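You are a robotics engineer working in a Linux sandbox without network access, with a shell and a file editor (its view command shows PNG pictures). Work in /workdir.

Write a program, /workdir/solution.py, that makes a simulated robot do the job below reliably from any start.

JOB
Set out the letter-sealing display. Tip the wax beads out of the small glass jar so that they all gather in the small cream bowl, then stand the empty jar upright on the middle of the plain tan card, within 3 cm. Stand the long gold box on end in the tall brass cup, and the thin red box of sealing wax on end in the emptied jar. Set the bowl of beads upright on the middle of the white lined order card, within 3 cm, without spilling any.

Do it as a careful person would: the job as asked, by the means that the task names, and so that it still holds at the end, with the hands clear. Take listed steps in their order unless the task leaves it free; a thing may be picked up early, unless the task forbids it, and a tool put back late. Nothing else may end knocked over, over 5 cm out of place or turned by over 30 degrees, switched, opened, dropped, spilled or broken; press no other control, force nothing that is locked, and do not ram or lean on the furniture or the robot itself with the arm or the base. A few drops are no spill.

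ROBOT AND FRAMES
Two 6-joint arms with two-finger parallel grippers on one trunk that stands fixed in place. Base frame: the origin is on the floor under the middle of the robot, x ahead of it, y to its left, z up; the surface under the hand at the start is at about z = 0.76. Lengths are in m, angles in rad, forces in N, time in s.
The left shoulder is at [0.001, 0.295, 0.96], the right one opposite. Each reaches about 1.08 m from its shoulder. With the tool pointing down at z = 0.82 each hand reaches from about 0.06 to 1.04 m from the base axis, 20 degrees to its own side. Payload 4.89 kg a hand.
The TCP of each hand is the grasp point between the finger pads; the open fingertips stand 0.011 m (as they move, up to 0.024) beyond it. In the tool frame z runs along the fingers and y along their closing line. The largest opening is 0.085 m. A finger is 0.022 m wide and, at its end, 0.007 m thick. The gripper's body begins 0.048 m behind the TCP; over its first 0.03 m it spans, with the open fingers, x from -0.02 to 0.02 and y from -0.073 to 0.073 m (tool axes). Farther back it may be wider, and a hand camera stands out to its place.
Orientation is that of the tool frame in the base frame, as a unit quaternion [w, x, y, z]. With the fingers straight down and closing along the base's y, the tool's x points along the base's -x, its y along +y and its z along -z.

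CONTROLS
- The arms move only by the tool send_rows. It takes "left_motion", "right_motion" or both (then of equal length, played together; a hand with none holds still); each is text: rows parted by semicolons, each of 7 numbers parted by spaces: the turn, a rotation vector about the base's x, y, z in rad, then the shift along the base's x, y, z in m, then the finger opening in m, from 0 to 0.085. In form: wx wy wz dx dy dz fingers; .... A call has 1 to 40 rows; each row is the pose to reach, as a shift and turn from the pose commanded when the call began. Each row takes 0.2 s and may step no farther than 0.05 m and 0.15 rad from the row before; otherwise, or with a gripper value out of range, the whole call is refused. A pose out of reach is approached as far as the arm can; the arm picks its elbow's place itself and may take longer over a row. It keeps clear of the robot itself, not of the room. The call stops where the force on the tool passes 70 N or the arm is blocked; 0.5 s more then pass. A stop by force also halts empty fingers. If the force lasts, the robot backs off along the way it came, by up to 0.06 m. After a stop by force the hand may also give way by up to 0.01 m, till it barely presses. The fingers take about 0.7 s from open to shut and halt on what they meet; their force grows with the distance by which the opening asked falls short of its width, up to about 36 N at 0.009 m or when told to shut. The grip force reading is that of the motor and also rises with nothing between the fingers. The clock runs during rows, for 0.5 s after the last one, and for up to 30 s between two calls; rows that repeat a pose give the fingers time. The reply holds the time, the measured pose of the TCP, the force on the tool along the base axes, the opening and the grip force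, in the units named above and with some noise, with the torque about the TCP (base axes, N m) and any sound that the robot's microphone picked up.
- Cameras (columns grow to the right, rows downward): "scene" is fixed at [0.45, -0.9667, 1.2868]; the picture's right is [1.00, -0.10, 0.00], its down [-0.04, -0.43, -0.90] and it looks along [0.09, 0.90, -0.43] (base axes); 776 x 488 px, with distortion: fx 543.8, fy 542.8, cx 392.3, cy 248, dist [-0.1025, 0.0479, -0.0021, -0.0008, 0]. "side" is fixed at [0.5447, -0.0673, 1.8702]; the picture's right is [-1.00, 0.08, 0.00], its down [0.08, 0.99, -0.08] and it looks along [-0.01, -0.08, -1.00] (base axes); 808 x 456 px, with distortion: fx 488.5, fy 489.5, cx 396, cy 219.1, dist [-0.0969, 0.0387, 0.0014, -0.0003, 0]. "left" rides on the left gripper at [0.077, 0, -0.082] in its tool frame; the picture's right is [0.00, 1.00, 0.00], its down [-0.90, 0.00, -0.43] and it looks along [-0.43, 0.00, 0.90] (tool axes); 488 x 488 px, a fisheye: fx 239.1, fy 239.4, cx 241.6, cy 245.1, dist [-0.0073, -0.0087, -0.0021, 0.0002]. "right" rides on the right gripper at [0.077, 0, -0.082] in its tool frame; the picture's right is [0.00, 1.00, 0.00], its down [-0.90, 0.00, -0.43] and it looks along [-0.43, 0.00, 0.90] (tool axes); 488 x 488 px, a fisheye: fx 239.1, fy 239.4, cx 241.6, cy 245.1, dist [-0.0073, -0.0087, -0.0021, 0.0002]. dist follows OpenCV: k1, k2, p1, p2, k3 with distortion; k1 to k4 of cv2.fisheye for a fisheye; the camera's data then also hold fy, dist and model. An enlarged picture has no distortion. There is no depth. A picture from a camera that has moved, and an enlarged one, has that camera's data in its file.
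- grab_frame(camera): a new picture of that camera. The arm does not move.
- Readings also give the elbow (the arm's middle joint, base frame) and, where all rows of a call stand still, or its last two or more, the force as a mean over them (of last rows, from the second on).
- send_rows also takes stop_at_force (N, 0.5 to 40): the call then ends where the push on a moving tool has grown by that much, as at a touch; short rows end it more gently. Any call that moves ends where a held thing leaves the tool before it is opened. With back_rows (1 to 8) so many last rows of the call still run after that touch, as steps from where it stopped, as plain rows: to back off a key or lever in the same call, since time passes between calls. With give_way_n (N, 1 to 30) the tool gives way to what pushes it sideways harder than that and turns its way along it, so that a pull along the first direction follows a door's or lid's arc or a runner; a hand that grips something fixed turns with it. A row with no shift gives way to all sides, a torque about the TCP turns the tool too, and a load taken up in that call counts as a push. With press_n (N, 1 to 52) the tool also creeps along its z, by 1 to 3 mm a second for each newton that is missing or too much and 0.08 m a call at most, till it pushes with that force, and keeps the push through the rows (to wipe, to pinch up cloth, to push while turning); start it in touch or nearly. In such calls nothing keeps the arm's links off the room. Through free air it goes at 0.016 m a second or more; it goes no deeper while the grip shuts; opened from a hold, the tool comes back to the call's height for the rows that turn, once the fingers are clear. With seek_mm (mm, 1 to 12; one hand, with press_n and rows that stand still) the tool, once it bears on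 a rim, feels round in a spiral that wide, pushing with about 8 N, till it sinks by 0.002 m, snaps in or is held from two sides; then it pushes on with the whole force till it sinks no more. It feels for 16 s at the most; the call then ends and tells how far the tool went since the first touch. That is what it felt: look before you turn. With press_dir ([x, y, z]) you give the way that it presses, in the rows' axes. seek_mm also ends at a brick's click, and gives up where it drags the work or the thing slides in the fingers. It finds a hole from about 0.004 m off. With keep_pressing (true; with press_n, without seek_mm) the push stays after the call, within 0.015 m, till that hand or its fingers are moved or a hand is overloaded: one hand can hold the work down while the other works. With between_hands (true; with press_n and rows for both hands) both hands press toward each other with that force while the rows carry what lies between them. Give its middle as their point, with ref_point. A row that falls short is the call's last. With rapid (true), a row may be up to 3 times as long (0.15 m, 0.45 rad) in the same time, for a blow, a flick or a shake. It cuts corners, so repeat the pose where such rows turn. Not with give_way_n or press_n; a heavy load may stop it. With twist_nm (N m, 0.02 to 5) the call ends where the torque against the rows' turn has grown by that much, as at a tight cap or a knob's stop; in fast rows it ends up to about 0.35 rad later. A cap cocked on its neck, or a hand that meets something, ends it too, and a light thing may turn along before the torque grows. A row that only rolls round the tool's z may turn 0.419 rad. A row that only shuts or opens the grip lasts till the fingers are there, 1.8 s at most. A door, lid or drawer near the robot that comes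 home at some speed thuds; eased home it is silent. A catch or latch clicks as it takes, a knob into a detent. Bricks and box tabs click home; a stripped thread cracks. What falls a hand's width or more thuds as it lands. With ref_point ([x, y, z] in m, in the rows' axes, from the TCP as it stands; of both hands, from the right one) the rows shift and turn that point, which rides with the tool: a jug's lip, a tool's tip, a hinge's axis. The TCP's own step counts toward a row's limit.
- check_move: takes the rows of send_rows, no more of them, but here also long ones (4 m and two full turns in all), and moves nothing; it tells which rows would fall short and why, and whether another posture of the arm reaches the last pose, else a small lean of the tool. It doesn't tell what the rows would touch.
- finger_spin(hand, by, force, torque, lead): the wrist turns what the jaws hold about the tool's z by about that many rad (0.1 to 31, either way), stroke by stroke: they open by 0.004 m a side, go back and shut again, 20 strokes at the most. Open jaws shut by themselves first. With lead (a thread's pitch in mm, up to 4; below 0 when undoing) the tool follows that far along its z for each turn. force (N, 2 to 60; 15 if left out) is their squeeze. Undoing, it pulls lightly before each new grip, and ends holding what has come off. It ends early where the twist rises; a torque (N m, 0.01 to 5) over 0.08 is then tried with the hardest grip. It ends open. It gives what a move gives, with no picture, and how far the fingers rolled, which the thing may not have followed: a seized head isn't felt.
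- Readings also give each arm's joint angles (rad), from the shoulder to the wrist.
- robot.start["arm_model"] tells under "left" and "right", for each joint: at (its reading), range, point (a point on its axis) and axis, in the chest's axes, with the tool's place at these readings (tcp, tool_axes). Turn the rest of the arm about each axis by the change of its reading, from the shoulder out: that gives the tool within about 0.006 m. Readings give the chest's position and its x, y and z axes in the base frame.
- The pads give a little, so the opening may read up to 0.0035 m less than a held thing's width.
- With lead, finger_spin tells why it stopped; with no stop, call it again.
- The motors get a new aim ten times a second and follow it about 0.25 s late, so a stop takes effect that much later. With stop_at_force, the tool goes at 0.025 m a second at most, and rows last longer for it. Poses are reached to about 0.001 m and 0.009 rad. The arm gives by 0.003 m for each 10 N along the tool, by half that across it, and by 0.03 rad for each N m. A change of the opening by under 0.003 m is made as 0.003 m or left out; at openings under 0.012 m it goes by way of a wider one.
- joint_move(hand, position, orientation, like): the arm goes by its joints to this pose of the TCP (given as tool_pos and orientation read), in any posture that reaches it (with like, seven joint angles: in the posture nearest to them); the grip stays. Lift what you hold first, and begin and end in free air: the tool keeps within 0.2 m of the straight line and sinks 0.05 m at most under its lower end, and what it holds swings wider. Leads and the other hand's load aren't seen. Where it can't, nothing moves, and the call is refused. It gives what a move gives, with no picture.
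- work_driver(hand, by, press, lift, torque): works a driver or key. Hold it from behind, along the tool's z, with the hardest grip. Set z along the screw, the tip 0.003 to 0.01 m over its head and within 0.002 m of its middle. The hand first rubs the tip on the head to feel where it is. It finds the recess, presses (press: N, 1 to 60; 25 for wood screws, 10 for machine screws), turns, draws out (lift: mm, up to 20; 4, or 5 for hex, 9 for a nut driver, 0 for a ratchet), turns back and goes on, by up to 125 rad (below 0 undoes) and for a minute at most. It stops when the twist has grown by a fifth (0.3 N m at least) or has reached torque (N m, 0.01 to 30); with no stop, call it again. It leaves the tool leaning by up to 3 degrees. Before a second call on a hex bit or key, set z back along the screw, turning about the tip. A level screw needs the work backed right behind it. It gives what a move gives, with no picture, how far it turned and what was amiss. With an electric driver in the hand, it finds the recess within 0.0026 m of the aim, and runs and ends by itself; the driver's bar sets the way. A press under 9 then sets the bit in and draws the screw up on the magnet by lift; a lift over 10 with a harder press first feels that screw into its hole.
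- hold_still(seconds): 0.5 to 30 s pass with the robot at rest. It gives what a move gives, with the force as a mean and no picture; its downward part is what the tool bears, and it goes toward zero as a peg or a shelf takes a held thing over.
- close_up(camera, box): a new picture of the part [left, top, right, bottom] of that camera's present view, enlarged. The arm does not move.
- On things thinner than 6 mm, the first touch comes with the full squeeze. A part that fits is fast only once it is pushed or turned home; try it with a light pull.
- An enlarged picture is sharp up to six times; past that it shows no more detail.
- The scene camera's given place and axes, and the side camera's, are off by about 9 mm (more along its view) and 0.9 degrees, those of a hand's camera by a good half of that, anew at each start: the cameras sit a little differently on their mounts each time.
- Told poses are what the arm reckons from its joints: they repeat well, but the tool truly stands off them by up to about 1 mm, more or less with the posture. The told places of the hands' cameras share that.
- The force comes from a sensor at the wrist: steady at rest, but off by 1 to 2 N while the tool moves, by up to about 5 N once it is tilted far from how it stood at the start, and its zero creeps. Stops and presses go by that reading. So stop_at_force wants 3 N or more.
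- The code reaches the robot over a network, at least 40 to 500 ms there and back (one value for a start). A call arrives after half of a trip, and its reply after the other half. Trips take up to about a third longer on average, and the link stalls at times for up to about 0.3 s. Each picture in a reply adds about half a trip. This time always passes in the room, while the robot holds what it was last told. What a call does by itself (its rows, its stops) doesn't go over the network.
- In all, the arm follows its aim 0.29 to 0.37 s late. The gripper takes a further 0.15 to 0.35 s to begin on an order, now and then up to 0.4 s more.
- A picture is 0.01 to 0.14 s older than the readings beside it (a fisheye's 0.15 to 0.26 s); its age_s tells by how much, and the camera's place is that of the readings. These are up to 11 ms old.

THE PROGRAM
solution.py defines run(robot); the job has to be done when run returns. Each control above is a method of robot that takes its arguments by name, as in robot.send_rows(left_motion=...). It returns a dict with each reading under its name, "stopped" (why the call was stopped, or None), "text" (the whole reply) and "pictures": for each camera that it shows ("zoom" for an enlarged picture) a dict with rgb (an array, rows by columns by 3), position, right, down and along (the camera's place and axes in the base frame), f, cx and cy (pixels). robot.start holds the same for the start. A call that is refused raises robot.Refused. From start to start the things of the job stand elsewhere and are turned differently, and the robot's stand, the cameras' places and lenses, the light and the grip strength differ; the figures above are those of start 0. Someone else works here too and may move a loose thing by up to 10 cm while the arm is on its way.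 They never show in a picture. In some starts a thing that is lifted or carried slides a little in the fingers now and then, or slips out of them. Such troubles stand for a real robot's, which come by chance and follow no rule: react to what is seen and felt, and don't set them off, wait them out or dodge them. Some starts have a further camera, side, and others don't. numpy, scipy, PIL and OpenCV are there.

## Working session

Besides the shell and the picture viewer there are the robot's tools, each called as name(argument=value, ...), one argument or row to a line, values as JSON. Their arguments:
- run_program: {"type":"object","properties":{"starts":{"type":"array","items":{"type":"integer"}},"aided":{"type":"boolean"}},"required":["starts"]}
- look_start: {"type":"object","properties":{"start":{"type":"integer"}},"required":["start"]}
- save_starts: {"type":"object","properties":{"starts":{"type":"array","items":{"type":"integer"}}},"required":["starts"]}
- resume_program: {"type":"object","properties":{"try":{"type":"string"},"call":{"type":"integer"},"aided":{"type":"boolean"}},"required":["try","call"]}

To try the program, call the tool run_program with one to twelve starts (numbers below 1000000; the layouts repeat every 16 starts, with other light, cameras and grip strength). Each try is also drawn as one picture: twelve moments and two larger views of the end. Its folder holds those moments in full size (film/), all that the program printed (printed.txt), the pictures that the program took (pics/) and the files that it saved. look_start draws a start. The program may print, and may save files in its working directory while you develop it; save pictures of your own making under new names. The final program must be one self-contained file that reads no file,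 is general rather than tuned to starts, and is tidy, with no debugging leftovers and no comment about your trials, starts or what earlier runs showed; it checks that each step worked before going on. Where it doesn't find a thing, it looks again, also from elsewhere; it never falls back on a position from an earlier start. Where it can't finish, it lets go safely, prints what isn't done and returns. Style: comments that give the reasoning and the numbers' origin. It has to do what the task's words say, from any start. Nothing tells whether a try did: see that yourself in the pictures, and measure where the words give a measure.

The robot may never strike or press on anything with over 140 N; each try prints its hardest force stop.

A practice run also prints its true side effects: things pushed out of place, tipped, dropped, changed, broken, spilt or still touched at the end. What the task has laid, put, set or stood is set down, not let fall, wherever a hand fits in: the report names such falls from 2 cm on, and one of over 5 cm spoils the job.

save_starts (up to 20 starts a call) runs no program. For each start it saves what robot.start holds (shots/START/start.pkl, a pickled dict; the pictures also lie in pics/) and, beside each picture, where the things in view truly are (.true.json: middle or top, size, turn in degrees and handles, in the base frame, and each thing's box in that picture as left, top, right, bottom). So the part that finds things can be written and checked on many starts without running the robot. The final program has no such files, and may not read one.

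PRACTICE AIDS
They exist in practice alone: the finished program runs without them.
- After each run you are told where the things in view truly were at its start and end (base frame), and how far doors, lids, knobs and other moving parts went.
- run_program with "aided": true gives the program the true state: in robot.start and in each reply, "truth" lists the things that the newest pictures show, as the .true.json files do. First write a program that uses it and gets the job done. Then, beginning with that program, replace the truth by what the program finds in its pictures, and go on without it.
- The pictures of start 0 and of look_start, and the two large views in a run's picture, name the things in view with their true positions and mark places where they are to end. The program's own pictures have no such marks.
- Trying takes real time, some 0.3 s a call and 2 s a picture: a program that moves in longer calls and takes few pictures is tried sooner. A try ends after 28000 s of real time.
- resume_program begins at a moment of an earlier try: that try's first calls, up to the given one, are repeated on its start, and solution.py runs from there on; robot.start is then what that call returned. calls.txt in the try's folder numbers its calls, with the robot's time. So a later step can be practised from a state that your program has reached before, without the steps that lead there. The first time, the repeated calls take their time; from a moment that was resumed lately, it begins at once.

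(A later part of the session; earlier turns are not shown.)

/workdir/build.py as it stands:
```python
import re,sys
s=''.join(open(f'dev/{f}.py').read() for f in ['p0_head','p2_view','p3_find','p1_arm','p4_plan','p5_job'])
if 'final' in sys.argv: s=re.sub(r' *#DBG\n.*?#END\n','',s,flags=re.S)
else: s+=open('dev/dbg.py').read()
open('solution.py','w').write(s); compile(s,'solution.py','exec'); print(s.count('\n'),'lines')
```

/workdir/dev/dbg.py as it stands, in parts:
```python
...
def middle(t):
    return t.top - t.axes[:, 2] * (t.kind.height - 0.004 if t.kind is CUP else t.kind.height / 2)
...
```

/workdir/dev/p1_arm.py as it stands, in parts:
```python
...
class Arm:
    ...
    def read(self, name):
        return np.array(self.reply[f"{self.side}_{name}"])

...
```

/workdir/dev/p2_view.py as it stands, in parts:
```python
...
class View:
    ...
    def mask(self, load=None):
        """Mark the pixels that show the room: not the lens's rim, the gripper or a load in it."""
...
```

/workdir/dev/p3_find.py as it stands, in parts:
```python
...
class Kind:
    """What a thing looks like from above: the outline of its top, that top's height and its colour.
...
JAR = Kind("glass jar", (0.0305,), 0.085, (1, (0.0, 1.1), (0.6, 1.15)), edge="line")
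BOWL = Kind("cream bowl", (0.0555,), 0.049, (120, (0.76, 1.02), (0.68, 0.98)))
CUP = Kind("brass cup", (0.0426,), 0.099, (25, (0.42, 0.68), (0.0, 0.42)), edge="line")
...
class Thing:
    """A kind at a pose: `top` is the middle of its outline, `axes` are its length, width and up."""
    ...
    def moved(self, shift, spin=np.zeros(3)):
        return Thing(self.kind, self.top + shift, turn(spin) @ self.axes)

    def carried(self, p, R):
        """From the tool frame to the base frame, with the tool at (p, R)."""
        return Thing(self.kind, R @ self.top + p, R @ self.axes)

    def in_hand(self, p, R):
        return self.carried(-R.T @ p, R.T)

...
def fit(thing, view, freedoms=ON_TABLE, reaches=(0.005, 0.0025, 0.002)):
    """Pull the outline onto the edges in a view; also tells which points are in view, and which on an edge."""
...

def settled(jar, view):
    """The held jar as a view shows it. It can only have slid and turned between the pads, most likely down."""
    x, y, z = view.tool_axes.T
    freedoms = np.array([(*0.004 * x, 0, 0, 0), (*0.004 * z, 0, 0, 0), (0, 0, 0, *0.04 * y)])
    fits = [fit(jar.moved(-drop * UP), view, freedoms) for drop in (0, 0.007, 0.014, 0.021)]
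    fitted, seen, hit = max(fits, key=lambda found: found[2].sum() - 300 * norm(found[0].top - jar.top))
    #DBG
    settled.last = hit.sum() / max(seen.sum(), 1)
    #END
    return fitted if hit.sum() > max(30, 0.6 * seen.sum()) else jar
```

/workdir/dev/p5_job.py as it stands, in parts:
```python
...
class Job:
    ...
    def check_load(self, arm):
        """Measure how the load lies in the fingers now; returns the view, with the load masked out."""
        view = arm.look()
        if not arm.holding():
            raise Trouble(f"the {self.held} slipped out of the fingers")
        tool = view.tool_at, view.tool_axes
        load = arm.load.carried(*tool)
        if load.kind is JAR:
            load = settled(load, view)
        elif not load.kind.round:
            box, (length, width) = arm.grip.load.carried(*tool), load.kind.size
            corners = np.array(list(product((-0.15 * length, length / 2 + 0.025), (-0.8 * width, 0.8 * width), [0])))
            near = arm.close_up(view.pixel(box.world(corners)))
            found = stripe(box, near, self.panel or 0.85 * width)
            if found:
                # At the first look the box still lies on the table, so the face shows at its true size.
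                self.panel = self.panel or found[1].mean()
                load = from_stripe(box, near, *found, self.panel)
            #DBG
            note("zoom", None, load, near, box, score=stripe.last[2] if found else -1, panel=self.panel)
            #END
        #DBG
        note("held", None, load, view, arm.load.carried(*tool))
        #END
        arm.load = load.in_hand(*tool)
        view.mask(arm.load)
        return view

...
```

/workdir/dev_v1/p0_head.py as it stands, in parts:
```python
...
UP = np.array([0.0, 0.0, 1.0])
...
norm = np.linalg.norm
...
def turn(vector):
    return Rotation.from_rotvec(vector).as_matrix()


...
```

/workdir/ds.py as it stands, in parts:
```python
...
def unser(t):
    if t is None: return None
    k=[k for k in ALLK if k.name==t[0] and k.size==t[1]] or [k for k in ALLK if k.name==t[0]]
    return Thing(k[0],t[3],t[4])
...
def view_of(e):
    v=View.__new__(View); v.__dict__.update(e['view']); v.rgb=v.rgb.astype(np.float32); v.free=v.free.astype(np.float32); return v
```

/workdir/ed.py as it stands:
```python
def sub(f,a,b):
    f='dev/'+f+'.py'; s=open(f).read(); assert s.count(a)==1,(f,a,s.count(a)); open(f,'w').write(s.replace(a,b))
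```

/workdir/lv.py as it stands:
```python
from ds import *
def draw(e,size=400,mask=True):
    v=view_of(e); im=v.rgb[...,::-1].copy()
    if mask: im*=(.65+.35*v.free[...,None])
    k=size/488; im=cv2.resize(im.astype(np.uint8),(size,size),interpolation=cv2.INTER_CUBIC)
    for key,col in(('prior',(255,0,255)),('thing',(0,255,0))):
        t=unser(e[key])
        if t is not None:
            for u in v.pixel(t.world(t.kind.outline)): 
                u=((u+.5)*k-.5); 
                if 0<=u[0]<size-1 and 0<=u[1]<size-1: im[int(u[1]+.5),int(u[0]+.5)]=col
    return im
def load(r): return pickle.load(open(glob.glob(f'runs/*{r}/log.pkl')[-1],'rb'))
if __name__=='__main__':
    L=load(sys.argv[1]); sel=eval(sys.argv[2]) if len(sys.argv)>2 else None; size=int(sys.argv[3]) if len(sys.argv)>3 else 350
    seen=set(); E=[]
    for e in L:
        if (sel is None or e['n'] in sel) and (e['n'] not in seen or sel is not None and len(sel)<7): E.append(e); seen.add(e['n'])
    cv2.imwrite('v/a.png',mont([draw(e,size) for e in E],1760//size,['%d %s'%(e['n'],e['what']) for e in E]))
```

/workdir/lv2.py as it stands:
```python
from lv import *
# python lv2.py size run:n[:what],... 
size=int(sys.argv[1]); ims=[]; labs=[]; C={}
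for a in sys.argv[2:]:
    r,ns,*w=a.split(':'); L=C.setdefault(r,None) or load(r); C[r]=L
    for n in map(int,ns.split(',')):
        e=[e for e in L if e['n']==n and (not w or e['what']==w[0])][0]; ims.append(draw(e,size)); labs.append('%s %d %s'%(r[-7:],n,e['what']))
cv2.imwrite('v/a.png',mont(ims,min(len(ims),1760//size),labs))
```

View /workdir/v/a.png

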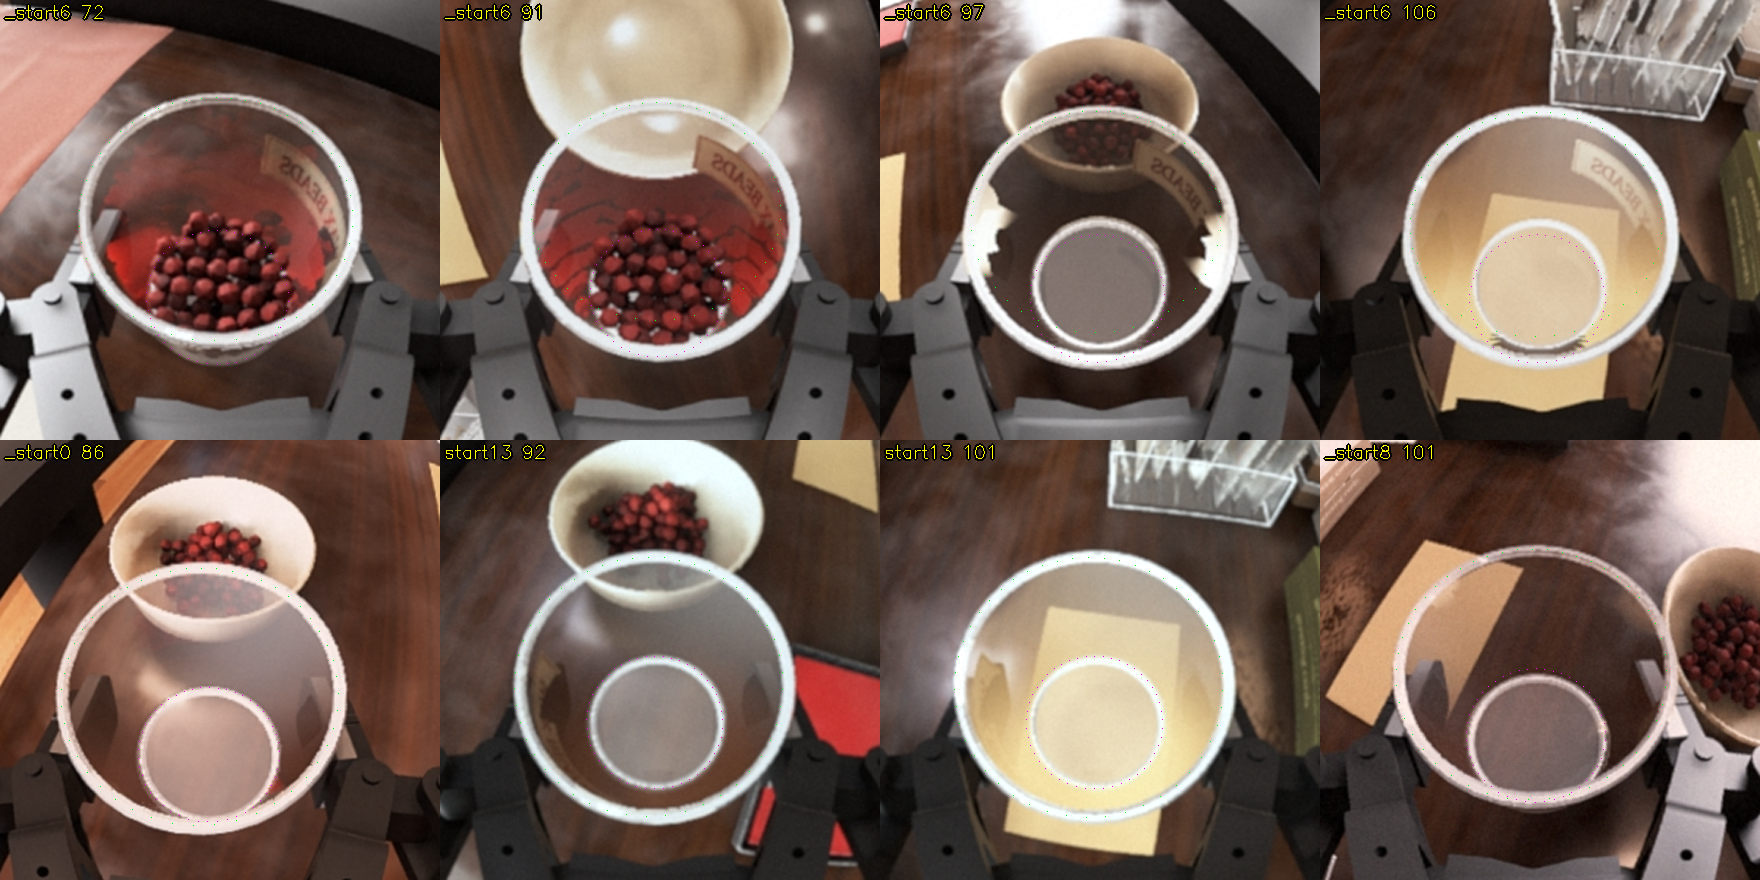

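```bash
cd /workdir && python - <<'E'
from ed import sub
s=open('dev/p3_find.py').read()
a=s.index('\ndef settled')
s=s[:a]+'''def settled(jar, view, empty):
    """The held jar as a view shows it. It can only have slid, most likely down, and turned between the pads."""
    x, y, z = view.tool_axes.T
    freedoms = np.array([(*0.004 * x, 0, 0, 0), (*0.004 * z, 0, 0, 0), (0, 0, 0, *0.04 * y)])
    rings, arm, fits = Thing(EMPTY_JAR if empty else JAR, jar.top, jar.axes), jar.top - view.tool_at, []
    for drop, angle in product((0, 0.007, 0.014, 0.021), np.linspace(-0.48, 0.48, 13)):
        fitted, seen, hit = fit(rings.moved(turn(angle * y) @ arm - arm - drop * UP, angle * y), view, freedoms)
        # Of fits that are about as good, the one with the least change wins.
        change = norm(fitted.top - jar.top) + 0.1 * norm(fitted.axes[:, 2] - jar.axes[:, 2])
        fits.append((hit.sum() - 500 * change, hit.sum() > max(30, 0.6 * seen.sum()), fitted))
    _, sure, fitted = max(fits, key=lambda found: found[0])
    #DBG
    settled.last = _
    #END
    return Thing(JAR, fitted.top, fitted.axes) if sure else jar
'''
open('dev/p3_find.py','w').write(s)
sub('p3_find','''BOWL = Kind(''','''# Through the mouth of the empty jar, its foot shows as a second ring.
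EMPTY_JAR = Kind(JAR.name, JAR.size, JAR.height, JAR.tint, edge="line")
EMPTY_JAR.outline = np.vstack([JAR.outline, 0.0295 * JAR.normals - 0.083 * UP])
EMPTY_JAR.normals = np.vstack([JAR.normals, JAR.normals])
BOWL = Kind(''')
sub('p5_job','settled(load, view)','settled(load, view, self.poured)')
E
cat > t14.py <<'E'
from lv import *
tot=[]
for r in sys.argv[1:]:
    L=[e for e in load(r) if e['what']=='held' and 'jar' in e['prior'][0]]
    load_=None; s=''; empty=False; t0=time.time()
    for e in L[:14]:
        v=view_of(e); v.mask(); p=unser(e['prior']); T=e['truth']['wax bead jar']
        if load_ is None: load_=p.in_hand(v.tool_at,v.tool_axes)
        b=load_.carried(v.tool_at,v.tool_axes)
        if b.axes[2,2]<.5: empty=True; continue
        t=settled(b,v,empty); load_=t.in_hand(v.tool_at,v.tool_axes)
        er=(1000*norm(middle(t)-T['centre']),np.degrees(np.arccos(t.axes[2,2].clip(-1,1)))-T['tilt']); tot.append((empty,*er))
        s+=' %.0f/%+.0f'%er+('(%.0f)'%settled.last if empty else '')
        if T['tilt']>35: empty=True
    print(r[-7:],s,'%.1fs'%((time.time()-t0)/len(L[:14])))
tot=np.array(tot)
for k in(0,1): print(np.sqrt((tot[tot[:,0]==k,1:]**2).mean(0)))
E
OMP_NUM_THREADS=1 python t14.py 013_start0 013_start6 013_start8 013_start13 011_start4 011_start6 011_start9 011_start5 011_start7
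```

```text
_start0  0/+0 1/+0 1/+1 2/-1 1/+1(157) 1/-0(158) 1/-0(156) 1/-0(153) 0.3s
_start6  2/+0 2/+0 2/+0 2/+0 3/+0 2/+0 2/+0 5/+4 6/-3(134) 5/-4(142) 5/-2(142) 4/-3(148) 0.3s
_start8  2/+4 3/+4 3/+4 3/+4 1/-0 1/+0 2/-2 1/-1 1/-0(160) 1/-2(155) 1/-1(155) 0.3s
start13  4/+5 4/+5 1/+0 1/+0 2/-0 2/+0 1/-0(142) 1/-1(138) 2/-0(140) 4/+2(143) 0.3s
_start4  0/+0 1/+0 1/+0 1/+1 0/-0(154) 1/+0(142) 1/+1(144) 1/+2(124) 1/-0(145) 0.3s
_start6  2/+0 2/+0 2/+0 2/+0 2/+0 2/+0 3/+4 3/-4 1/+0(145) 1/+0(154) 1/+1(132) 3/+2(128) 4/+2(139) 0.3s
_start9  1/+0 1/+0 1/+0 1/+0 1/-1(156) 2/+0(158) 0/+1(131) 1/+0(136) 0.3s
_start5  1/+1 1/+1 1/+1 1/+1 1/-1 1/-1 1/-0(140) 1/+0(126) 1/+0(150) 1/+0(151) 1/+0(151) 1/+0(148) 2/-1(145) 0.3s
_start7  2/+0 2/+0 1/-0 1/-1 2/-1 1/-1(148) 0/-1(143) 1/-2(143) 2/-3(139) 0.3s
[1.9342 1.7895]
[2.1639 1.3752]
```

```bash
cd /workdir && cat > t23.py <<'E'
from lv import *
rng=np.random.default_rng(0)
for r in sys.argv[1:]:
    L=[e for e in load(r) if e['what']=='held' and 'jar' in e['prior'][0]]; s=''; empty=False
    for e in L[:14]:
        v=view_of(e); v.mask(); p=unser(e['thing']); T=e['truth']['wax bead jar']
        if p.axes[2,2]<.5: empty=True; continue
        y=v.tool_axes[:,1]; a=rng.choice([-1,1])*rng.uniform(.15,.45); d=rng.uniform(0,.012); arm=p.top-v.tool_at
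        b=p.moved(turn(a*y)@arm-arm+d*UP,a*y); t=settled(b,v,empty)
        s+=' %s%+.0f>%.0f/%+.0f'%('e' if empty else '',np.degrees(a),1000*norm(middle(t)-T['centre']),np.degrees(np.arccos(t.axes[2,2].clip(-1,1)))-T['tilt'])
        if T['tilt']>35: empty=True
    print(r[-7:],s)
E
OMP_NUM_THREADS=1 python t23.py 013_start0 013_start6 013_start8 013_start13 011_start4 011_start9 
```

```text
_start0  +13>6/+9 +9>6/+9 +19>10/+15 +18>7/-9 e-9>1/+1 e+9>1/-0 e+23>1/+0 e-14>1/-0
_start6  -11>1/+11 -20>4/+18 +26>10/+26 -20>4/+16 +15>2/+1 +21>2/+1 -17>2/+16 -25>5/+19 e+14>2/+1 e+14>2/+1 e-12>4/-2 e+10>4/-3
_start8  -13>2/+12 +10>3/+5 +16>5/+7 -13>2/+12 +12>1/+0 -19>4/+16 +12>8/+11 +15>12/-17 e+25>1/-1 e+25>1/-1 e-19>1/-1
start13  -25>5/+25 +17>9/+18 +22>4/+9 -21>4/+25 +11>6/+10 +25>12/-21 e+23>1/-1 e+11>1/-1 e+24>2/-0 e-13>3/+3
_start4  -24>8/+28 -16>5/+19 +9>1/+1 -9>6/+8 e+9>1/-0 e-25>1/+1 e+23>1/+1 e+16>1/+2 e-18>1/+0
_start9  -24>4/+23 -11>3/+10 +18>4/+3 +18>3/-3 e-23>1/+0 e-25>1/+0 e-19>4/+0 e+11>2/+2
```

```bash
cd /workdir && python - <<'E'
from ed import sub
sub('p3_find','''    for drop, angle in product((0, 0.007, 0.014, 0.021), np.linspace(-0.48, 0.48, 13)):''','''    # The rim alone hardly tells a turn; but a full jar hangs plumb by its weight.
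    for drop, angle in product((0, 0.007, 0.014, 0.021), np.linspace(-0.48, 0.48, 13) if empty else [0]):''')
sub('p3_find','''    #DBG
    settled.last = _
    #END
''','')
E
python build.py; cp -r dev bak/02
```

```text
1607 lines
```

run_program(
  starts=[14,11,12,15,9,5],
  aided=true,
)

```text
start 14: the program ran to its end; ended at 3162 s after 1349 calls; force stops 0; side effects: none; picture: runs/014_start14/film.png
truly, at the start (base frame, m): wax bead jar middle [0.468, -0.075, 0.802], turned 6.0 degrees; small bowl middle [0.341, -0.002, 0.784], turned -25.0 degrees; kraft card middle [0.55, 0.13, 0.76], turned -93.0 degrees; gold sticker box middle [0.859, 0.02, 0.775], turned -179.0 degrees; brass cup top [0.951, -0.032, 0.764], turned 179.0 degrees; sealing wax box middle [0.862, 0.222, 0.783], turned -90.0 degrees; bead jar top [0.468, -0.075, 0.764], turned 6.0 degrees; order card middle [0.75, -0.105, 0.76], turned -88.0 degrees; backing card middle [0.59, -0.26, 0.761], turned -92.0 degrees; ink pad middle [0.59, -0.13, 0.768], turned -90.0 degrees; sticker pack middle [0.546, 0.345, 0.817], turned -90.0 degrees; sticker pack middle [0.574, 0.35, 0.819], turned -90.0 degrees; sticker pack middle [0.588, 0.355, 0.821], turned -90.0 degrees; sticker pack middle [0.632, 0.332, 0.825], turned -90.0 degrees; sticker pack middle [0.616, 0.348, 0.817], turned -90.0 degrees; sticker pack middle [0.602, 0.363, 0.817], turned -90.0 degrees
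truly, at the end (base frame, m): wax bead jar middle [0.55, 0.128, 0.803], turned 97.0 degrees; small bowl middle [0.75, -0.103, 0.785], turned -58.0 degrees; kraft card middle [0.55, 0.13, 0.76], turned -93.0 degrees; gold sticker box middle [0.957, -0.039, 0.814], turned 41.0 degrees; brass cup top [0.95, -0.032, 0.764], turned 179.0 degrees; sealing wax box middle [0.549, 0.127, 0.819], turned -162.0 degrees; bead jar top [0.55, 0.128, 0.765], turned 97.0 degrees; order card middle [0.75, -0.105, 0.76], turned -88.0 degrees; wrapping cloth middle [0.389, -0.481, 0.76], its own corners [[0.233, -0.322, 0.761], [0.231, -0.625, 0.761], [0.535, -0.633, 0.761], [0.537, -0.331, 0.761]], 100% lying open; sticker pack middle [0.546, 0.345, 0.817], turned -90.0 degrees; sticker pack middle [0.574, 0.35, 0.819], turned -90.0 degrees; sticker pack middle [0.588, 0.355, 0.821], turned -90.0 degrees; sticker pack middle [0.602, 0.363, 0.817], turned -90.0 degrees
truly, parts that move: postal scale tare button slides from 0 (shut) to 2 (open) mm: -0 at the start, -0 to -0 on the way, -0 at the end; stamp frame slides from 0 (shut) to 14 (open) mm: -0 at the start, -0 to -0 on the way, -0 at the end
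Mishap: the left arm stopped: stopped in row 10 (left hand): the force on the tool changed by as much as was asked; the commanded pose now lies on the row's line, as far along as the tool got
Mishap: the order card isn't to be seen
Mishap: the order card isn't to be seen
Mishap: the order card isn't to be seen
Mishap: the order card isn't to be seen
Mishap: the order card isn't to be seen
Mishap: the order card isn't to be seen
Mishap: the order card isn't to be seen
Mishap: the order card isn't to be seen
Mishap: the order card isn't to be seen
Mishap: the order card isn't to be seen
Mishap: the order card isn't to be seen
Mishap: the order card isn't to be seen
Mishap: the order card isn't to be seen
Mishap: the order card isn't to be seen
Mishap: the order card isn't to be seen
Mishap: the order card isn't to be seen
Mishap: the order card isn't to be seen
Mishap: the order card isn't to be seen
Mishap: the order card isn't to be seen
Mishap: the order card isn't to be seen
Mishap: the order card isn't to be seen
Mishap: the order card isn't to be seen
Mishap: the order card isn't to be seen
Mishap: the order card isn't to be seen
Not done: bowl to order card, finding the order card

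start 11: the program ran to its end; ended at 406 s after 229 calls; force stops 0; side effects: none; picture: runs/014_start11/film.png
truly, at the start (base frame, m): wax bead jar middle [0.387, -0.345, 0.802], turned 152.0 degrees; small bowl middle [0.344, -0.031, 0.784], turned 66.0 degrees; kraft card middle [0.5, 0.03, 0.76], turned -93.0 degrees; gold sticker box middle [0.81, -0.04, 0.775], turned 176.0 degrees; brass cup top [0.974, -0.077, 0.764], turned -90.0 degrees; sealing wax box middle [0.812, 0.122, 0.783], turned -90.0 degrees; bead jar top [0.387, -0.345, 0.764], turned 152.0 degrees; order card middle [0.7, -0.205, 0.76], turned -88.0 degrees; backing card middle [0.54, -0.36, 0.761], turned -92.0 degrees; ink pad middle [0.54, -0.23, 0.768], turned -90.0 degrees; small print middle [0.694, -0.37, 0.761], its own corners [[0.625, -0.328, 0.76], [0.628, -0.417, 0.76], [0.763, -0.413, 0.76], [0.76, -0.323, 0.76]], 100% lying open; sticker pack middle [0.496, 0.245, 0.817], turned -90.0 degrees; sticker pack middle [0.524, 0.25, 0.819], turned -90.0 degrees; sticker pack middle [0.582, 0.232, 0.825], turned -90.0 degrees; sticker pack middle [0.538, 0.255, 0.821], turned -90.0 degrees; sticker pack middle [0.566, 0.248, 0.817], turned -90.0 degrees
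truly, at the end (base frame, m): wax bead jar middle [0.5, 0.03, 0.803], turned 155.0 degrees; small bowl middle [0.7, -0.205, 0.785], turned 32.0 degrees; kraft card middle [0.5, 0.03, 0.76], turned -93.0 degrees; gold sticker box middle [0.982, -0.075, 0.814], turned 78.0 degrees; brass cup top [0.974, -0.075, 0.764], turned -90.0 degrees; sealing wax box middle [0.499, 0.028, 0.819], turned -162.0 degrees; bead jar top [0.5, 0.03, 0.765], turned 155.0 degrees; order card middle [0.7, -0.205, 0.76], turned -88.0 degrees; wrapping cloth middle [0.339, -0.581, 0.76], its own corners [[0.183, -0.422, 0.761], [0.181, -0.725, 0.761], [0.485, -0.733, 0.761], [0.487, -0.431, 0.761]], 100% lying open; postal scale tare button middle [0.529, -0.655, 0.779], slid to -0.0 (shut 0.0, open 0.002)
truly, parts that move: stamp frame slides from 0 (shut) to 14 (open) mm: -0 at the start, -0 to -0 on the way, -0 at the end; postal scale tare button slides from 0 (shut) to 2 (open) mm: -0 at the start, -0 to -0 on the way, -0 at the end; top pink notebook cover turns from 0 (shut) to 180 (open) degrees: -0 at the start, -0 to -0 on the way, -0 at the end

start 12: the program ran to its end; ended at 462 s after 249 calls; force stops 0; side effects: none; picture: runs/014_start12/film.png
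truly, at the start (base frame, m): wax bead jar middle [0.277, -0.183, 0.802], turned 46.0 degrees; small bowl middle [0.291, -0.044, 0.784], turned 16.0 degrees; kraft card middle [0.5, 0.08, 0.76], turned -93.0 degrees; gold sticker box middle [0.817, 0.133, 0.775], turned -92.0 degrees; brass cup top [0.974, -0.027, 0.764], turned -90.0 degrees; sealing wax box middle [0.812, 0.172, 0.783], turned -90.0 degrees; bead jar top [0.277, -0.183, 0.764], turned 46.0 degrees; order card middle [0.7, -0.155, 0.76], turned -88.0 degrees; sticker pack middle [0.582, 0.282, 0.825], turned -90.0 degrees; sticker pack middle [0.609, 0.284, 0.822], turned -90.0 degrees; sticker pack middle [0.595, 0.295, 0.819], turned -90.0 degrees; sticker pack middle [0.566, 0.298, 0.817], turned -90.0 degrees; sticker pack middle [0.538, 0.305, 0.821], turned -90.0 degrees; sticker pack middle [0.552, 0.313, 0.817], turned -90.0 degrees; sticker pack middle [0.524, 0.3, 0.819], turned -90.0 degrees; sticker pack middle [0.496, 0.295, 0.817], turned -90.0 degrees
truly, at the end (base frame, m): wax bead jar middle [0.5, 0.079, 0.803], turned -14.0 degrees; small bowl middle [0.7, -0.155, 0.785], turned -30.0 degrees; kraft card middle [0.5, 0.08, 0.76], turned -93.0 degrees; gold sticker box middle [0.981, -0.028, 0.814], turned 90.0 degrees; brass cup top [0.972, -0.027, 0.764], turned -90.0 degrees; sealing wax box middle [0.499, 0.078, 0.819], turned 162.0 degrees; bead jar top [0.5, 0.079, 0.765], turned -14.0 degrees; order card middle [0.7, -0.155, 0.76], turned -88.0 degrees; wrapping cloth middle [0.339, -0.531, 0.76], its own corners [[0.183, -0.372, 0.761], [0.181, -0.675, 0.761], [0.485, -0.683, 0.761], [0.487, -0.381, 0.761]], 100% lying open; sticker pack middle [0.496, 0.295,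 0.817], turned -90.0 degrees; sticker pack middle [0.524, 0.3, 0.819], turned -90.0 degrees; sticker pack middle [0.538, 0.305, 0.821], turned -90.0 degrees; sticker pack middle [0.552, 0.313, 0.817], turned -90.0 degrees
truly, parts that move: stamp frame slides from 0 (shut) to 14 (open) mm: -0 at the start, -0 to -0 on the way, -0 at the end

start 15: the program ran to its end; ended at 468 s after 258 calls; force stops 0; side effects: none; picture: runs/014_start15/film.png
truly, at the start (base frame, m): wax bead jar middle [0.402, -0.22, 0.802], turned 37.0 degrees; small bowl middle [0.294, 0.041, 0.784], turned -77.0 degrees; kraft card middle [0.5, 0.13, 0.76], turned -93.0 degrees; gold sticker box middle [0.817, 0.183, 0.775], turned -92.0 degrees; brass cup top [0.974, 0.023, 0.764], turned -90.0 degrees; sealing wax box middle [0.804, 0.065, 0.783], turned -4.0 degrees; bead jar top [0.402, -0.22, 0.764], turned 37.0 degrees; order card middle [0.7, -0.105, 0.76], turned -88.0 degrees; backing card middle [0.54, -0.26, 0.761], turned -92.0 degrees; ink pad middle [0.54, -0.13, 0.768], turned -90.0 degrees; sticker pack middle [0.582, 0.332, 0.825], turned -90.0 degrees; sticker pack middle [0.524, 0.35, 0.819], turned -90.0 degrees; sticker pack middle [0.496, 0.345, 0.817], turned -90.0 degrees; sticker pack middle [0.538, 0.355, 0.821], turned -90.0 degrees; sticker pack middle [0.609, 0.334, 0.822], turned -90.0 degrees; sticker pack middle [0.566, 0.348, 0.817], turned -90.0 degrees
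truly, at the end (base frame, m): wax bead jar middle [0.498, 0.131, 0.803], turned 180.0 degrees; small bowl middle [0.699, -0.105, 0.785], turned -111.0 degrees; kraft card middle [0.5, 0.13, 0.76], turned -93.0 degrees; gold sticker box middle [0.979, 0.024, 0.814], turned 102.0 degrees; brass cup top [0.971, 0.023, 0.764], turned -90.0 degrees; sealing wax box middle [0.497, 0.129, 0.819], turned -6.0 degrees; bead jar top [0.498, 0.131, 0.765], turned 180.0 degrees; order card middle [0.7, -0.105, 0.76], turned -88.0 degrees; wrapping cloth middle [0.339, -0.481, 0.76], its own corners [[0.183, -0.322, 0.761], [0.181, -0.625, 0.761], [0.485, -0.633, 0.761], [0.487, -0.331, 0.761]], 100% lying open; sticker pack middle [0.496, 0.345, 0.817], turned -90.0 degrees; sticker pack middle [0.524, 0.35, 0.819], turned -90.0 degrees; postal scale tare button middle [0.529, -0.555, 0.779], slid to -0.0 (shut 0.0, open 0.002); sticker pack middle [0.538, 0.355, 0.821], turned -90.0 degrees; sticker pack middle [0.552, 0.363, 0.817], turned -90.0 degrees; sticker pack middle [0.566, 0.348, 0.817], turned -90.0 degrees; sticker pack middle [0.582, 0.332, 0.825], turned -90.0 degrees
truly, parts that move: stamp frame slides from 0 (shut) to 14 (open) mm: -0 at the start, -0 to -0 on the way, -0 at the end; postal scale tare button slides from 0 (shut) to 2 (open) mm: -0 at the start, -0 to -0 on the way, -0 at the end
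Mishap: the right arm stopped: stopped in row 7 (right hand): the held thing left the tool; the commanded pose is now the measured one

start 9: the program ran to its end; ended at 426 s after 240 calls; force stops 0; side effects: none; picture: runs/014_start9/film.png
truly, at the start (base frame, m): wax bead jar middle [0.392, -0.202, 0.802], turned -23.0 degrees; small bowl middle [0.421, -0.02, 0.784], turned -84.0 degrees; kraft card middle [0.55, 0.08, 0.76], turned -93.0 degrees; gold sticker box middle [0.867, 0.133, 0.775], turned -92.0 degrees; brass cup top [1.024, -0.027, 0.764], turned -90.0 degrees; sealing wax box middle [0.862, 0.172, 0.783], turned -90.0 degrees; bead jar top [0.392, -0.202, 0.764], turned -23.0 degrees; order card middle [0.75, -0.155, 0.76], turned -88.0 degrees; sticker pack middle [0.546, 0.295, 0.817], turned -90.0 degrees; sticker pack middle [0.574, 0.3, 0.819], turned -90.0 degrees; sticker pack middle [0.632, 0.282, 0.825], turned -90.0 degrees; sticker pack middle [0.588, 0.305, 0.821], turned -90.0 degrees; sticker pack middle [0.616, 0.298, 0.817], turned -90.0 degrees; sticker pack middle [0.602, 0.313, 0.817], turned -90.0 degrees; sticker pack middle [0.659, 0.284, 0.822], turned -90.0 degrees; sticker pack middle [0.645, 0.295, 0.819], turned -90.0 degrees
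truly, at the end (base frame, m): wax bead jar middle [0.551, 0.079, 0.803], turned -9.0 degrees; small bowl middle [0.749, -0.155, 0.785], turned -131.0 degrees; kraft card middle [0.55, 0.08, 0.76], turned -93.0 degrees; gold sticker box middle [1.029, -0.028, 0.814], turned 92.0 degrees; brass cup top [1.022, -0.027, 0.764], turned -90.0 degrees; sealing wax box middle [0.55, 0.082, 0.819], turned -162.0 degrees; bead jar top [0.551, 0.079, 0.765], turned -9.0 degrees; order card middle [0.75, -0.155, 0.76], turned -88.0 degrees; wrapping cloth middle [0.389, -0.531, 0.76], its own corners [[0.233, -0.372, 0.761], [0.231, -0.675, 0.761], [0.535, -0.683, 0.761], [0.537, -0.381, 0.761]], 100% lying open; postal scale tare button middle [0.579, -0.605, 0.779], slid to -0.0 (shut 0.0, open 0.002); sticker pack middle [0.546, 0.295, 0.817], turned -90.0 degrees
truly, parts that move: wrapping drawer slides from 0 (shut) to 300 (open) mm: 0 at the start, 0 to 0 on the way, 0 at the end; stamp frame slides from 0 (shut) to 14 (open) mm: -0 at the start, -0 to -0 on the way, -0 at the end; postal scale tare button slides from 0 (shut) to 2 (open) mm: -0 at the start, -0 to -0 on the way, -0 at the end

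start 5: the program ran to its end; ended at 447 s after 249 calls; force stops 0; side effects: none; picture: runs/014_start5/film.png
truly, at the start (base frame, m): wax bead jar middle [0.357, -0.213, 0.802], turned -75.0 degrees; small bowl middle [0.346, 0.091, 0.784], turned -26.0 degrees; kraft card middle [0.5, 0.18, 0.76], turned -93.0 degrees; gold sticker box middle [0.817, 0.233, 0.775], turned -92.0 degrees; brass cup top [0.974, 0.073, 0.764], turned -90.0 degrees; sealing wax box middle [0.812, 0.272, 0.783], turned -90.0 degrees; bead jar top [0.357, -0.213, 0.764], turned -75.0 degrees; order card middle [0.7, -0.055, 0.76], turned -88.0 degrees; sticker pack middle [0.582, 0.382, 0.825], turned -90.0 degrees; sticker pack middle [0.538, 0.405, 0.821], turned -90.0 degrees; sticker pack middle [0.524, 0.4, 0.819], turned -90.0 degrees; sticker pack middle [0.609, 0.384, 0.822], turned -90.0 degrees; sticker pack middle [0.496, 0.395, 0.817], turned -90.0 degrees; sticker pack middle [0.566, 0.398, 0.817], turned -90.0 degrees; sticker pack middle [0.595, 0.395, 0.819], turned -90.0 degrees; sticker pack middle [0.552, 0.413, 0.817], turned -90.0 degrees
truly, at the end (base frame, m): wax bead jar middle [0.5, 0.182, 0.803], turned -159.0 degrees; small bowl middle [0.7, -0.054, 0.785], turned -63.0 degrees; kraft card middle [0.5, 0.18, 0.76], turned -93.0 degrees; gold sticker box middle [0.98, 0.075, 0.814], turned 90.0 degrees; brass cup top [0.971, 0.074, 0.764], turned -90.0 degrees; sealing wax box middle [0.498, 0.182, 0.819], turned -6.0 degrees; bead jar top [0.5, 0.182, 0.765], turned -159.0 degrees; order card middle [0.7, -0.055, 0.76], turned -88.0 degrees; sticker pack middle [0.496, 0.395, 0.817], turned -90.0 degrees; sticker pack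 middle [0.524, 0.4, 0.819], turned -90.0 degrees; sticker pack middle [0.538, 0.405, 0.821], turned -90.0 degrees; wrapping cloth middle [0.339, -0.431, 0.76], its own corners [[0.183, -0.272, 0.761], [0.181, -0.575, 0.761], [0.485, -0.583, 0.761], [0.487, -0.281, 0.761]], 100% lying open; sticker pack middle [0.552, 0.413, 0.817], turned -90.0 degrees; postal scale tare button middle [0.529, -0.505, 0.779], slid to -0.0 (shut 0.0, open 0.002); sticker pack middle [0.566, 0.398, 0.817], turned -90.0 degrees; sticker pack middle [0.582, 0.382, 0.825], turned -90.0 degrees
truly, parts that move: postal scale tare button slides from 0 (shut) to 2 (open) mm: -0 at the start, -0 to -0 on the way, -0 at the end; stamp frame slides from 0 (shut) to 14 (open) mm: -0 at the start, -0 to -0 on the way, -0 at the end; second small drawer slides from 0 (shut) to 50 (open) mm: 0 at the start, 0 to 0 on the way, 0 at the end
```

```bash
cd /workdir; grep -v zoom runs/014_start14/log.txt | cut -c1-140 | awk 'NR>28 && NR<112' | grep -v "held red\|spot jar"; echo; grep -B8 -A8 TROUBLE runs/014_start15/log.txt | cut -c1-140
```

```text
#95 t203 down -0.0000 [ 3.1 -0.9  0.1] [ 0.05  0.15 -0.28]
#97 t204 low glass jar [0.5509 0.1286 0.8035] err[-0.1 -0.4 0.5] tilt 0
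#102 t214 beads jar 0.0000
#102 t214 spot tan card [0.5489 0.1312 0.7605] err[-1.1 1.2 0.5] tilt 0 s1.00
#102 t214 grasp gold box cost 5.81 left head -89 lean 29 open 0.052 [0.8574 0.0694 0.7934]
#107 t228 spot gold box [0.8588 0.0199 0.7755] err[-0.2 -0.1 0.5] tilt 0 s1.00
#110 t232 spot gold box [0.859  0.0198 0.7755] err[-0.0 -0.2 0.5] tilt 0 s1.00
#111 t235 STOP send_rows stopped in row 10 (left hand): the force on the tool changed by as much as 
#111 t235 TROUBLE the left arm stopped: stopped in row 10 (left hand): the force on the tool changed by as much as was asked; the commanded 
#112 t238 grasp gold box cost 5.75 left head -89 lean 29 open 0.052 [0.8585 0.0678 0.7934]
#116 t242 spot gold box [0.8592 0.0198 0.7755] err[0.2 -0.2 0.5] tilt 0 s1.00
#119 t246 spot gold box [0.8589 0.02   0.7755] err[-0.1 0.0 0.5] tilt 0 s1.00
#121 t252 width 0.0371 36.3
#124 t254 held gold box [0.8589 0.0198 0.7767] err[-0.1 -0.2 1.7] tilt 0/0 d1.4 turn 0.4
#128 t259 held gold box [0.8584 0.0342 0.8923] err[0.4 -0.8 1.3] tilt 0/2 d0.5 turn 1.9
#128 t259 spot cup [ 0.9518 -0.0332  0.764 ] err[0.8 -1.2 -46.0] tilt 0 s1.00
#128 t259 aim cup 0.6613 132.0000
#132 t266 held gold box [ 0.8889 -0.0088  0.9504] err[0.9 0.2 0.4] tilt 54/54 d0.9 turn 2.2
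#132 t266 spot cup [0.898  0.0061 0.764 ] err[-53.0 38.1 -46.0] tilt 0 s0.04
#136 t273 held gold box [ 0.9599 -0.041   0.9282] err[1.9 -1.0 1.2] tilt 88/87 d1.1 turn 0.6
#136 t273 spot cup [ 0.953  -0.0336  0.764 ] err[2.0 -1.6 -46.0] tilt 0 s1.00
#137 t275 hang 0.0021
#139 t284 down 0.0000 [ 2.6 -0.3  0. ] [ 0.04  0.2  -0.28]
#141 t285 low gold box [ 0.9572 -0.0391  0.8161] err[0.2 -0.1 0.1] tilt 91
#146 t299 spot cup [ 0.9504 -0.0324  0.764 ] err[0.4 -0.4 -46.0] tilt 0 s1.00
#146 t299 end gold box NONE s1.00
#146 t299 grasp red box cost 3.14 right head 0 lean 36 open 0.028 [0.8222 0.2221 0.8093]
#151 t317 spot red box [0.8606 0.2232 0.783 ] err[-1.4 1.2 0.0] tilt 0 s1.00
#154 t320 spot red box [0.8607 0.223  0.783 ] err[-1.3 1.0 0.0] tilt 0 s1.00
#156 t326 width 0.0140 37.0
#163 t333 aim jar 0.3436 288.0000
#176 t349 hang 0.0009
#178 t358 STOP send_rows stopped in row 11 (right hand): the force on the tool changed by as much as
#178 t358 down -0.0009 [-0.6  1.6  3.1] [-0.31 -0.09  0.01]
#180 t359 low red box [0.5491 0.1299 0.819 ] err[-0.9 1.9 -0.0] tilt 90
#185 t371 end red box NONE s0.88
#185 t371 grasp bowl cost 0.22 right head -60 lean 13 open 0.022 [ 0.3686 -0.0488  0.8185]
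#189 t379 spot bowl [ 0.3403 -0.0018  0.7845] err[-0.7 0.2 0.5] tilt 0 s1.00
#192 t383 spot bowl [ 0.34   -0.0017  0.7845] err[-1.0 0.3 0.5] tilt 0 s1.00
#194 t387 width 0.0031 33.7
#196 t389 held cream bowl [ 0.3398 -0.0021  0.7843] err[0.8 0.9 -0.7] tilt 0/0 d0.0 turn 0.0
#199 t392 held cream bowl [ 0.3398 -0.0024  0.8067] err[0.8 -0.4 3.7] tilt 1/0 d0.0 turn 0.0
#199 t392 spot order card [ 0.6113 -0.1463  0.7605] err[-138.7 -41.3 0.5] tilt 0 s0.08
#199 t392 aim order card 0.1562 264.0000
#202 t397 held cream bowl [ 0.4541 -0.0285  0.8269] err[0.1 -0.5 6.9] tilt 2/0 d0.0 turn 0.0
#202 t397 spot order card [ 0.6058 -0.1301  0.7605] err[-144.2 -25.1 0.5] tilt 0 s0.09
#205 t401 held cream bowl [ 0.552  -0.052   0.8272] err[0.0 -0.0 7.2] tilt 2/0 d0.0 turn 0.0
#205 t401 spot order card [ 0.5904 -0.2586  0.7605] err[-159.6 -153.6 0.5] tilt 0 s0.00
#208 t405 held cream bowl [ 0.6508 -0.0776  0.8263] err[-0.2 -0.6 7.3] tilt 2/0 d0.0 turn 0.0
#208 t405 spot order card [ 0.7486 -0.1036  0.7605] err[-1.4 1.4 0.5] tilt 0 s1.00
#211 t409 held cream bowl [ 0.7486 -0.1039  0.8073] err[-0.4 0.1 7.3] tilt 2/0 d0.0 turn 0.0
#211 t409 spot order card [ 0.7493 -0.1036  0.7605] err[-0.7 1.4 0.5] tilt 0 s1.00
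#212 t410 hang 0.0000
#214 t414 STOP send_rows stopped in row 5 (right hand): the force on the tool changed by as much as 
#214 t414 down 0.0065 [ 0.   0.6 -1.4] [-0.15  0.02  0.  ]
#216 t415 low cream bowl [ 0.7485 -0.1041  0.7917] err[-0.5 -1.1 5.7] tilt 1
#221 t425 spot bowl [ 0.7462 -0.1023  0.7917] err[-3.8 0.7 6.7] tilt 0 s1.00
#221 t425 beads bowl 0.9403
#221 t425 spot order card [ 0.5903 -0.2586  0.7605] err[-159.7 -153.6 0.5] tilt 0 s0.00
#224 t428 seek order card [0.7795 0.0786 0.7605] err[29.5 183.6 0.5] tilt 0 s0.38
#227 t433 seek order card [0.7203 0.0702 0.7605] err[-29.7 175.2 0.5] tilt 0 s0.39
#230 t437 seek order card [0.7521 0.0486 0.7605] err[2.1 153.6 0.5] tilt 0 s0.27
#233 t442 seek order card [0.7521 0.0486 0.7605] err[2.1 153.6 0.5] tilt 0 s0.27
#236 t447 seek order card [ 0.7505 -0.275   0.7605] err[0.5 -170.0 0.5] tilt 0 s0.39
#239 t452 seek order card [ 0.7505 -0.275   0.7605] err[0.5 -170.0 0.5] tilt 0 s0.39
#242 t459 seek order card [0.733  0.2143 0.7605] err[-17.0 319.3 0.5] tilt 0 s0.39
#245 t466 seek order card [0.733  0.2143 0.7605] err[-17.0 319.3 0.5] tilt 0 s0.39
#248 t473 seek order card [ 0.7505 -0.275   0.7605] err[0.5 -170.0 0.5] tilt 0 s0.39
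#251 t482 seek order card [ 0.7505 -0.275   0.7605] err[0.5 -170.0 0.5] tilt 0 s0.39
#254 t489 seek order card [ 0.7505 -0.275   0.7605] err[0.5 -170.0 0.5] tilt 0 s0.39
#257 t496 seek order card [ 0.7505 -0.275   0.7605] err[0.5 -170.0 0.5] tilt 0 s0.39
#260 t505 seek order card [ 0.7504 -0.2759  0.7605] err[0.4 -170.9 0.5] tilt 0 s0.37

#193 t368 spot bowl [0.2928 0.0398 0.7845] err[-1.2 -1.2 0.5] tilt 0 s1.00
#196 t372 spot bowl [0.2928 0.0397 0.7845] err[-1.2 -1.3 0.5] tilt 0 s1.00
#198 t376 width 0.0036 30.7
#200 t378 held cream bowl [0.2929 0.0392 0.7839] err[0.9 0.2 -0.1] tilt 0/0 d0.0 turn 0.0
#203 t381 held cream bowl [0.2925 0.0398 0.8061] err[-0.5 0.8 18.1] tilt 7/0 d0.0 turn 0.0
#203 t381 spot order card [ 0.5565 -0.1409  0.7605] err[-143.5 -35.9 0.5] tilt 0 s0.00
#203 t381 aim order card 0.1423 252.0000
#204 t384 STOP send_rows stopped in row 7 (right hand): the held thing left the tool; the commanded 
#204 t384 TROUBLE the right arm stopped: stopped in row 7 (right hand): the held thing left the tool; the commanded pose is now the measured
#206 t385 mishap bowl [0.3762 0.0124 0.8229] err[41.2 -11.6 38.9] tilt 0
#206 t385 width 0.0000 27.4 [ 0.3953 -0.0397  0.8569]
#212 t396 seek bowl [0.335  0.0235 0.7845] err[0.0 -0.5 0.5] tilt 0 s0.81
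#215 t400 seek bowl [0.3348 0.0233 0.7845] err[-0.2 -0.7 0.5] tilt 0 s1.00
#215 t400 grasp bowl cost 0.20 right head -72 lean 13 open 0.022 [ 0.352  -0.0295  0.8185]
#219 t406 spot bowl [0.3339 0.023  0.7845] err[-1.1 -1.0 0.5] tilt 0 s1.00
#222 t410 spot bowl [0.3335 0.0228 0.7845] err[-1.5 -1.2 0.5] tilt 0 s1.00
#224 t414 width 0.0053 33.4
```

```bash
cd /workdir && for r in runs/01[0134]_*; do echo -n "${r:5} "; awk '/grasp bowl/{printf "\n   h%s ", $9; on=1} on&&/ width /{printf "w%s f%s ", $4,$5} on&&/held cream/{match($0,/err\[[^]]*\] tilt [0-9]*/); split(substr($0,RSTART+4,RLENGTH-4),a,/[] ]+/); printf "%s/%s ", a[3],a[5]} /TROUBLE/&&on{printf "TROUBLE "} /beads bowl/{on=0}' $r/log.txt | cut -c1-150 | head -4; echo; done 2>/dev/null | grep -v "^$"; for r in runs/01[34]_*; do echo -n "${r:5} slides: "; grep "held \(gold\|red\|glass\)" $r/log.txt | awk '{for(i=1;i<=NF;i++) if($i ~ /^d[0-9]/ && substr($i,2)+0>5.5) printf "%s:%s:%s ",$1,$4,$i}'; echo; done
```

```text
010_start1 
   h-132 w0.0051 f37.5 2.8/4 1.5/4 -0.9/5 -2.2/4 
010_start3 
   h-48 w0.0053 f42.7 -27.7/4 -32.9/4 -27.5/34 -24.5/34 
010_start6 
011_start0 
   h-24 w0.0056 f34.5 0.9/0 1.3/0 0.6/1 0.7/0 0.9/1 1.4/0 TROUBLE w0.0056 f33.7 -0.0/1 
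   h-24 w0.0056 f35.0 0.6/0 1.1/0 0.5/0 0.7/0 0.4/0 0.4/0 TROUBLE w0.0052 f34.2 -0.2/1 
   h-24 w0.0052 f34.4 0.7/0 0.3/0 0.1/2 0.4/2 -0.3/1 -0.8/1 TROUBLE w0.0032 f31.1 10.0/0 
011_start10 
   h-84 w0.0052 f25.6 0.7/1 1.0/1 0.0/1 1.1/1 0.5/1 TROUBLE w0.0052 f25.3 0.2/1 
   h-84 w0.0052 f25.7 0.1/0 1.0/0 -0.1/1 0.7/0 1.0/0 TROUBLE w0.0052 f26.0 1.0/0 
   h-84 w0.0052 f25.4 1.2/0 0.9/0 0.1/0 0.7/0 1.1/0 TROUBLE w0.0052 f25.5 -0.0/0 
011_start2 
   h-48 w0.0053 f40.2 0.5/1 0.4/1 0.2/1 -0.1/1 -0.3/1 TROUBLE w0.0053 f40.2 0.1/1 
   h-36 w0.0036 f38.2 0.9/0 0.0/0 -0.1/0 0.0/0 -0.6/0 TROUBLE w0.0036 f38.1 0.9/0 
   h-36 w0.0036 f38.1 0.8/0 0.3/0 0.0/0 0.5/0 0.0/0 TROUBLE w0.0036 f38.0 -0.2/0 
011_start4 
   h-36 w0.0052 f34.1 1.5/0 1.4/0 1.1/0 0.3/1 1.4/0 TROUBLE w0.0052 f34.7 0.4/0 
   h-36 w0.0052 f34.1 1.5/0 0.8/0 0.5/0 1.2/0 1.5/0 TROUBLE w0.0052 f34.2 1.5/1 
   h-36 w0.0036 f32.0 0.7/0 1.3/0 1.4/0 0.4/0 0.7/0 TROUBLE w0.0036 f32.0 0.6/1 
011_start5 
011_start6 
011_start7 
   h-60 w0.0041 f41.4 1.2/0 1.3/0 1.0/0 0.8/0 0.5/0 TROUBLE w0.0041 f41.4 1.2/0 
   h-60 w0.0041 f41.7 1.6/0 0.9/0 1.0/0 0.4/0 1.3/0 TROUBLE w0.0041 f41.7 1.4/0 
   h-60 w0.0043 f41.8 1.3/0 0.7/0 0.2/0 0.8/0 1.2/0 TROUBLE w0.0043 f42.0 0.7/0 
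011_start9 
013_start0 
   h-24 w0.0052 f34.6 0.5/0 0.6/0 0.0/0 0.5/0 0.1/0 0.5/0 
013_start13 
   h-72 w0.0048 f27.9 0.3/0 0.4/0 -0.1/0 -0.2/0 -0.4/0 
013_start6 
   h-72 w0.0038 f28.3 -1.1/1 -0.5/0 TROUBLE w0.0000 f24.9 
   h-72 w0.0038 f27.6 -0.5/0 -0.9/1 -0.9/0 -0.9/0 -0.6/0 
013_start8 
   h-60 w0.0051 f26.8 0.4/0 -0.7/1 -0.0/0 -0.4/1 0.5/0 -0.1/0 
014_start11 
   h-48 w0.0028 f39.5 -0.9/1 -1.3/0 -0.9/0 -0.2/1 -0.3/1 -0.5/1 
014_start12 
   h-36 w0.0053 f41.2 0.3/0 0.2/0 0.4/0 -0.2/0 0.4/0 0.5/1 
014_start14 
   h-60 w0.0031 f33.7 -0.7/0 3.7/1 6.9/2 7.2/2 7.3/2 7.3/2 
014_start15 
   h-60 w0.0036 f30.7 -0.1/0 18.1/7 TROUBLE w0.0000 f27.4 
   h-72 w0.0053 f33.4 -0.1/0 0.8/0 0.8/0 0.5/0 0.2/0 
014_start5 
   h-72 w0.0053 f34.1 -0.1/0 -0.9/0 -1.1/0 -1.0/0 -0.4/1 
014_start9 
   h-36 w0.0051 f43.3 -0.4/0 -1.3/0 -0.2/0 -1.2/1 -1.0/0 
013_start0 slides: #130:gold:d21.5 #134:gold:d17.6 
013_start13 slides: 
013_start6 slides: #91:glass:d6.5 
013_start8 slides: 
014_start11 slides: #161:red:d25.9 
014_start12 slides: 
014_start14 slides: 
014_start15 slides: #73:glass:d17.3 #135:gold:d5.6 
014_start5 slides: 
014_start9 slides: 
```

```bash
cd /workdir && OMP_NUM_THREADS=1 python lv2.py 440 014_start14:196,199,211:held 014_start14:221:spot 014_start15:200,203:held 014_start15:226,229:held
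```

```text
(no output)
```

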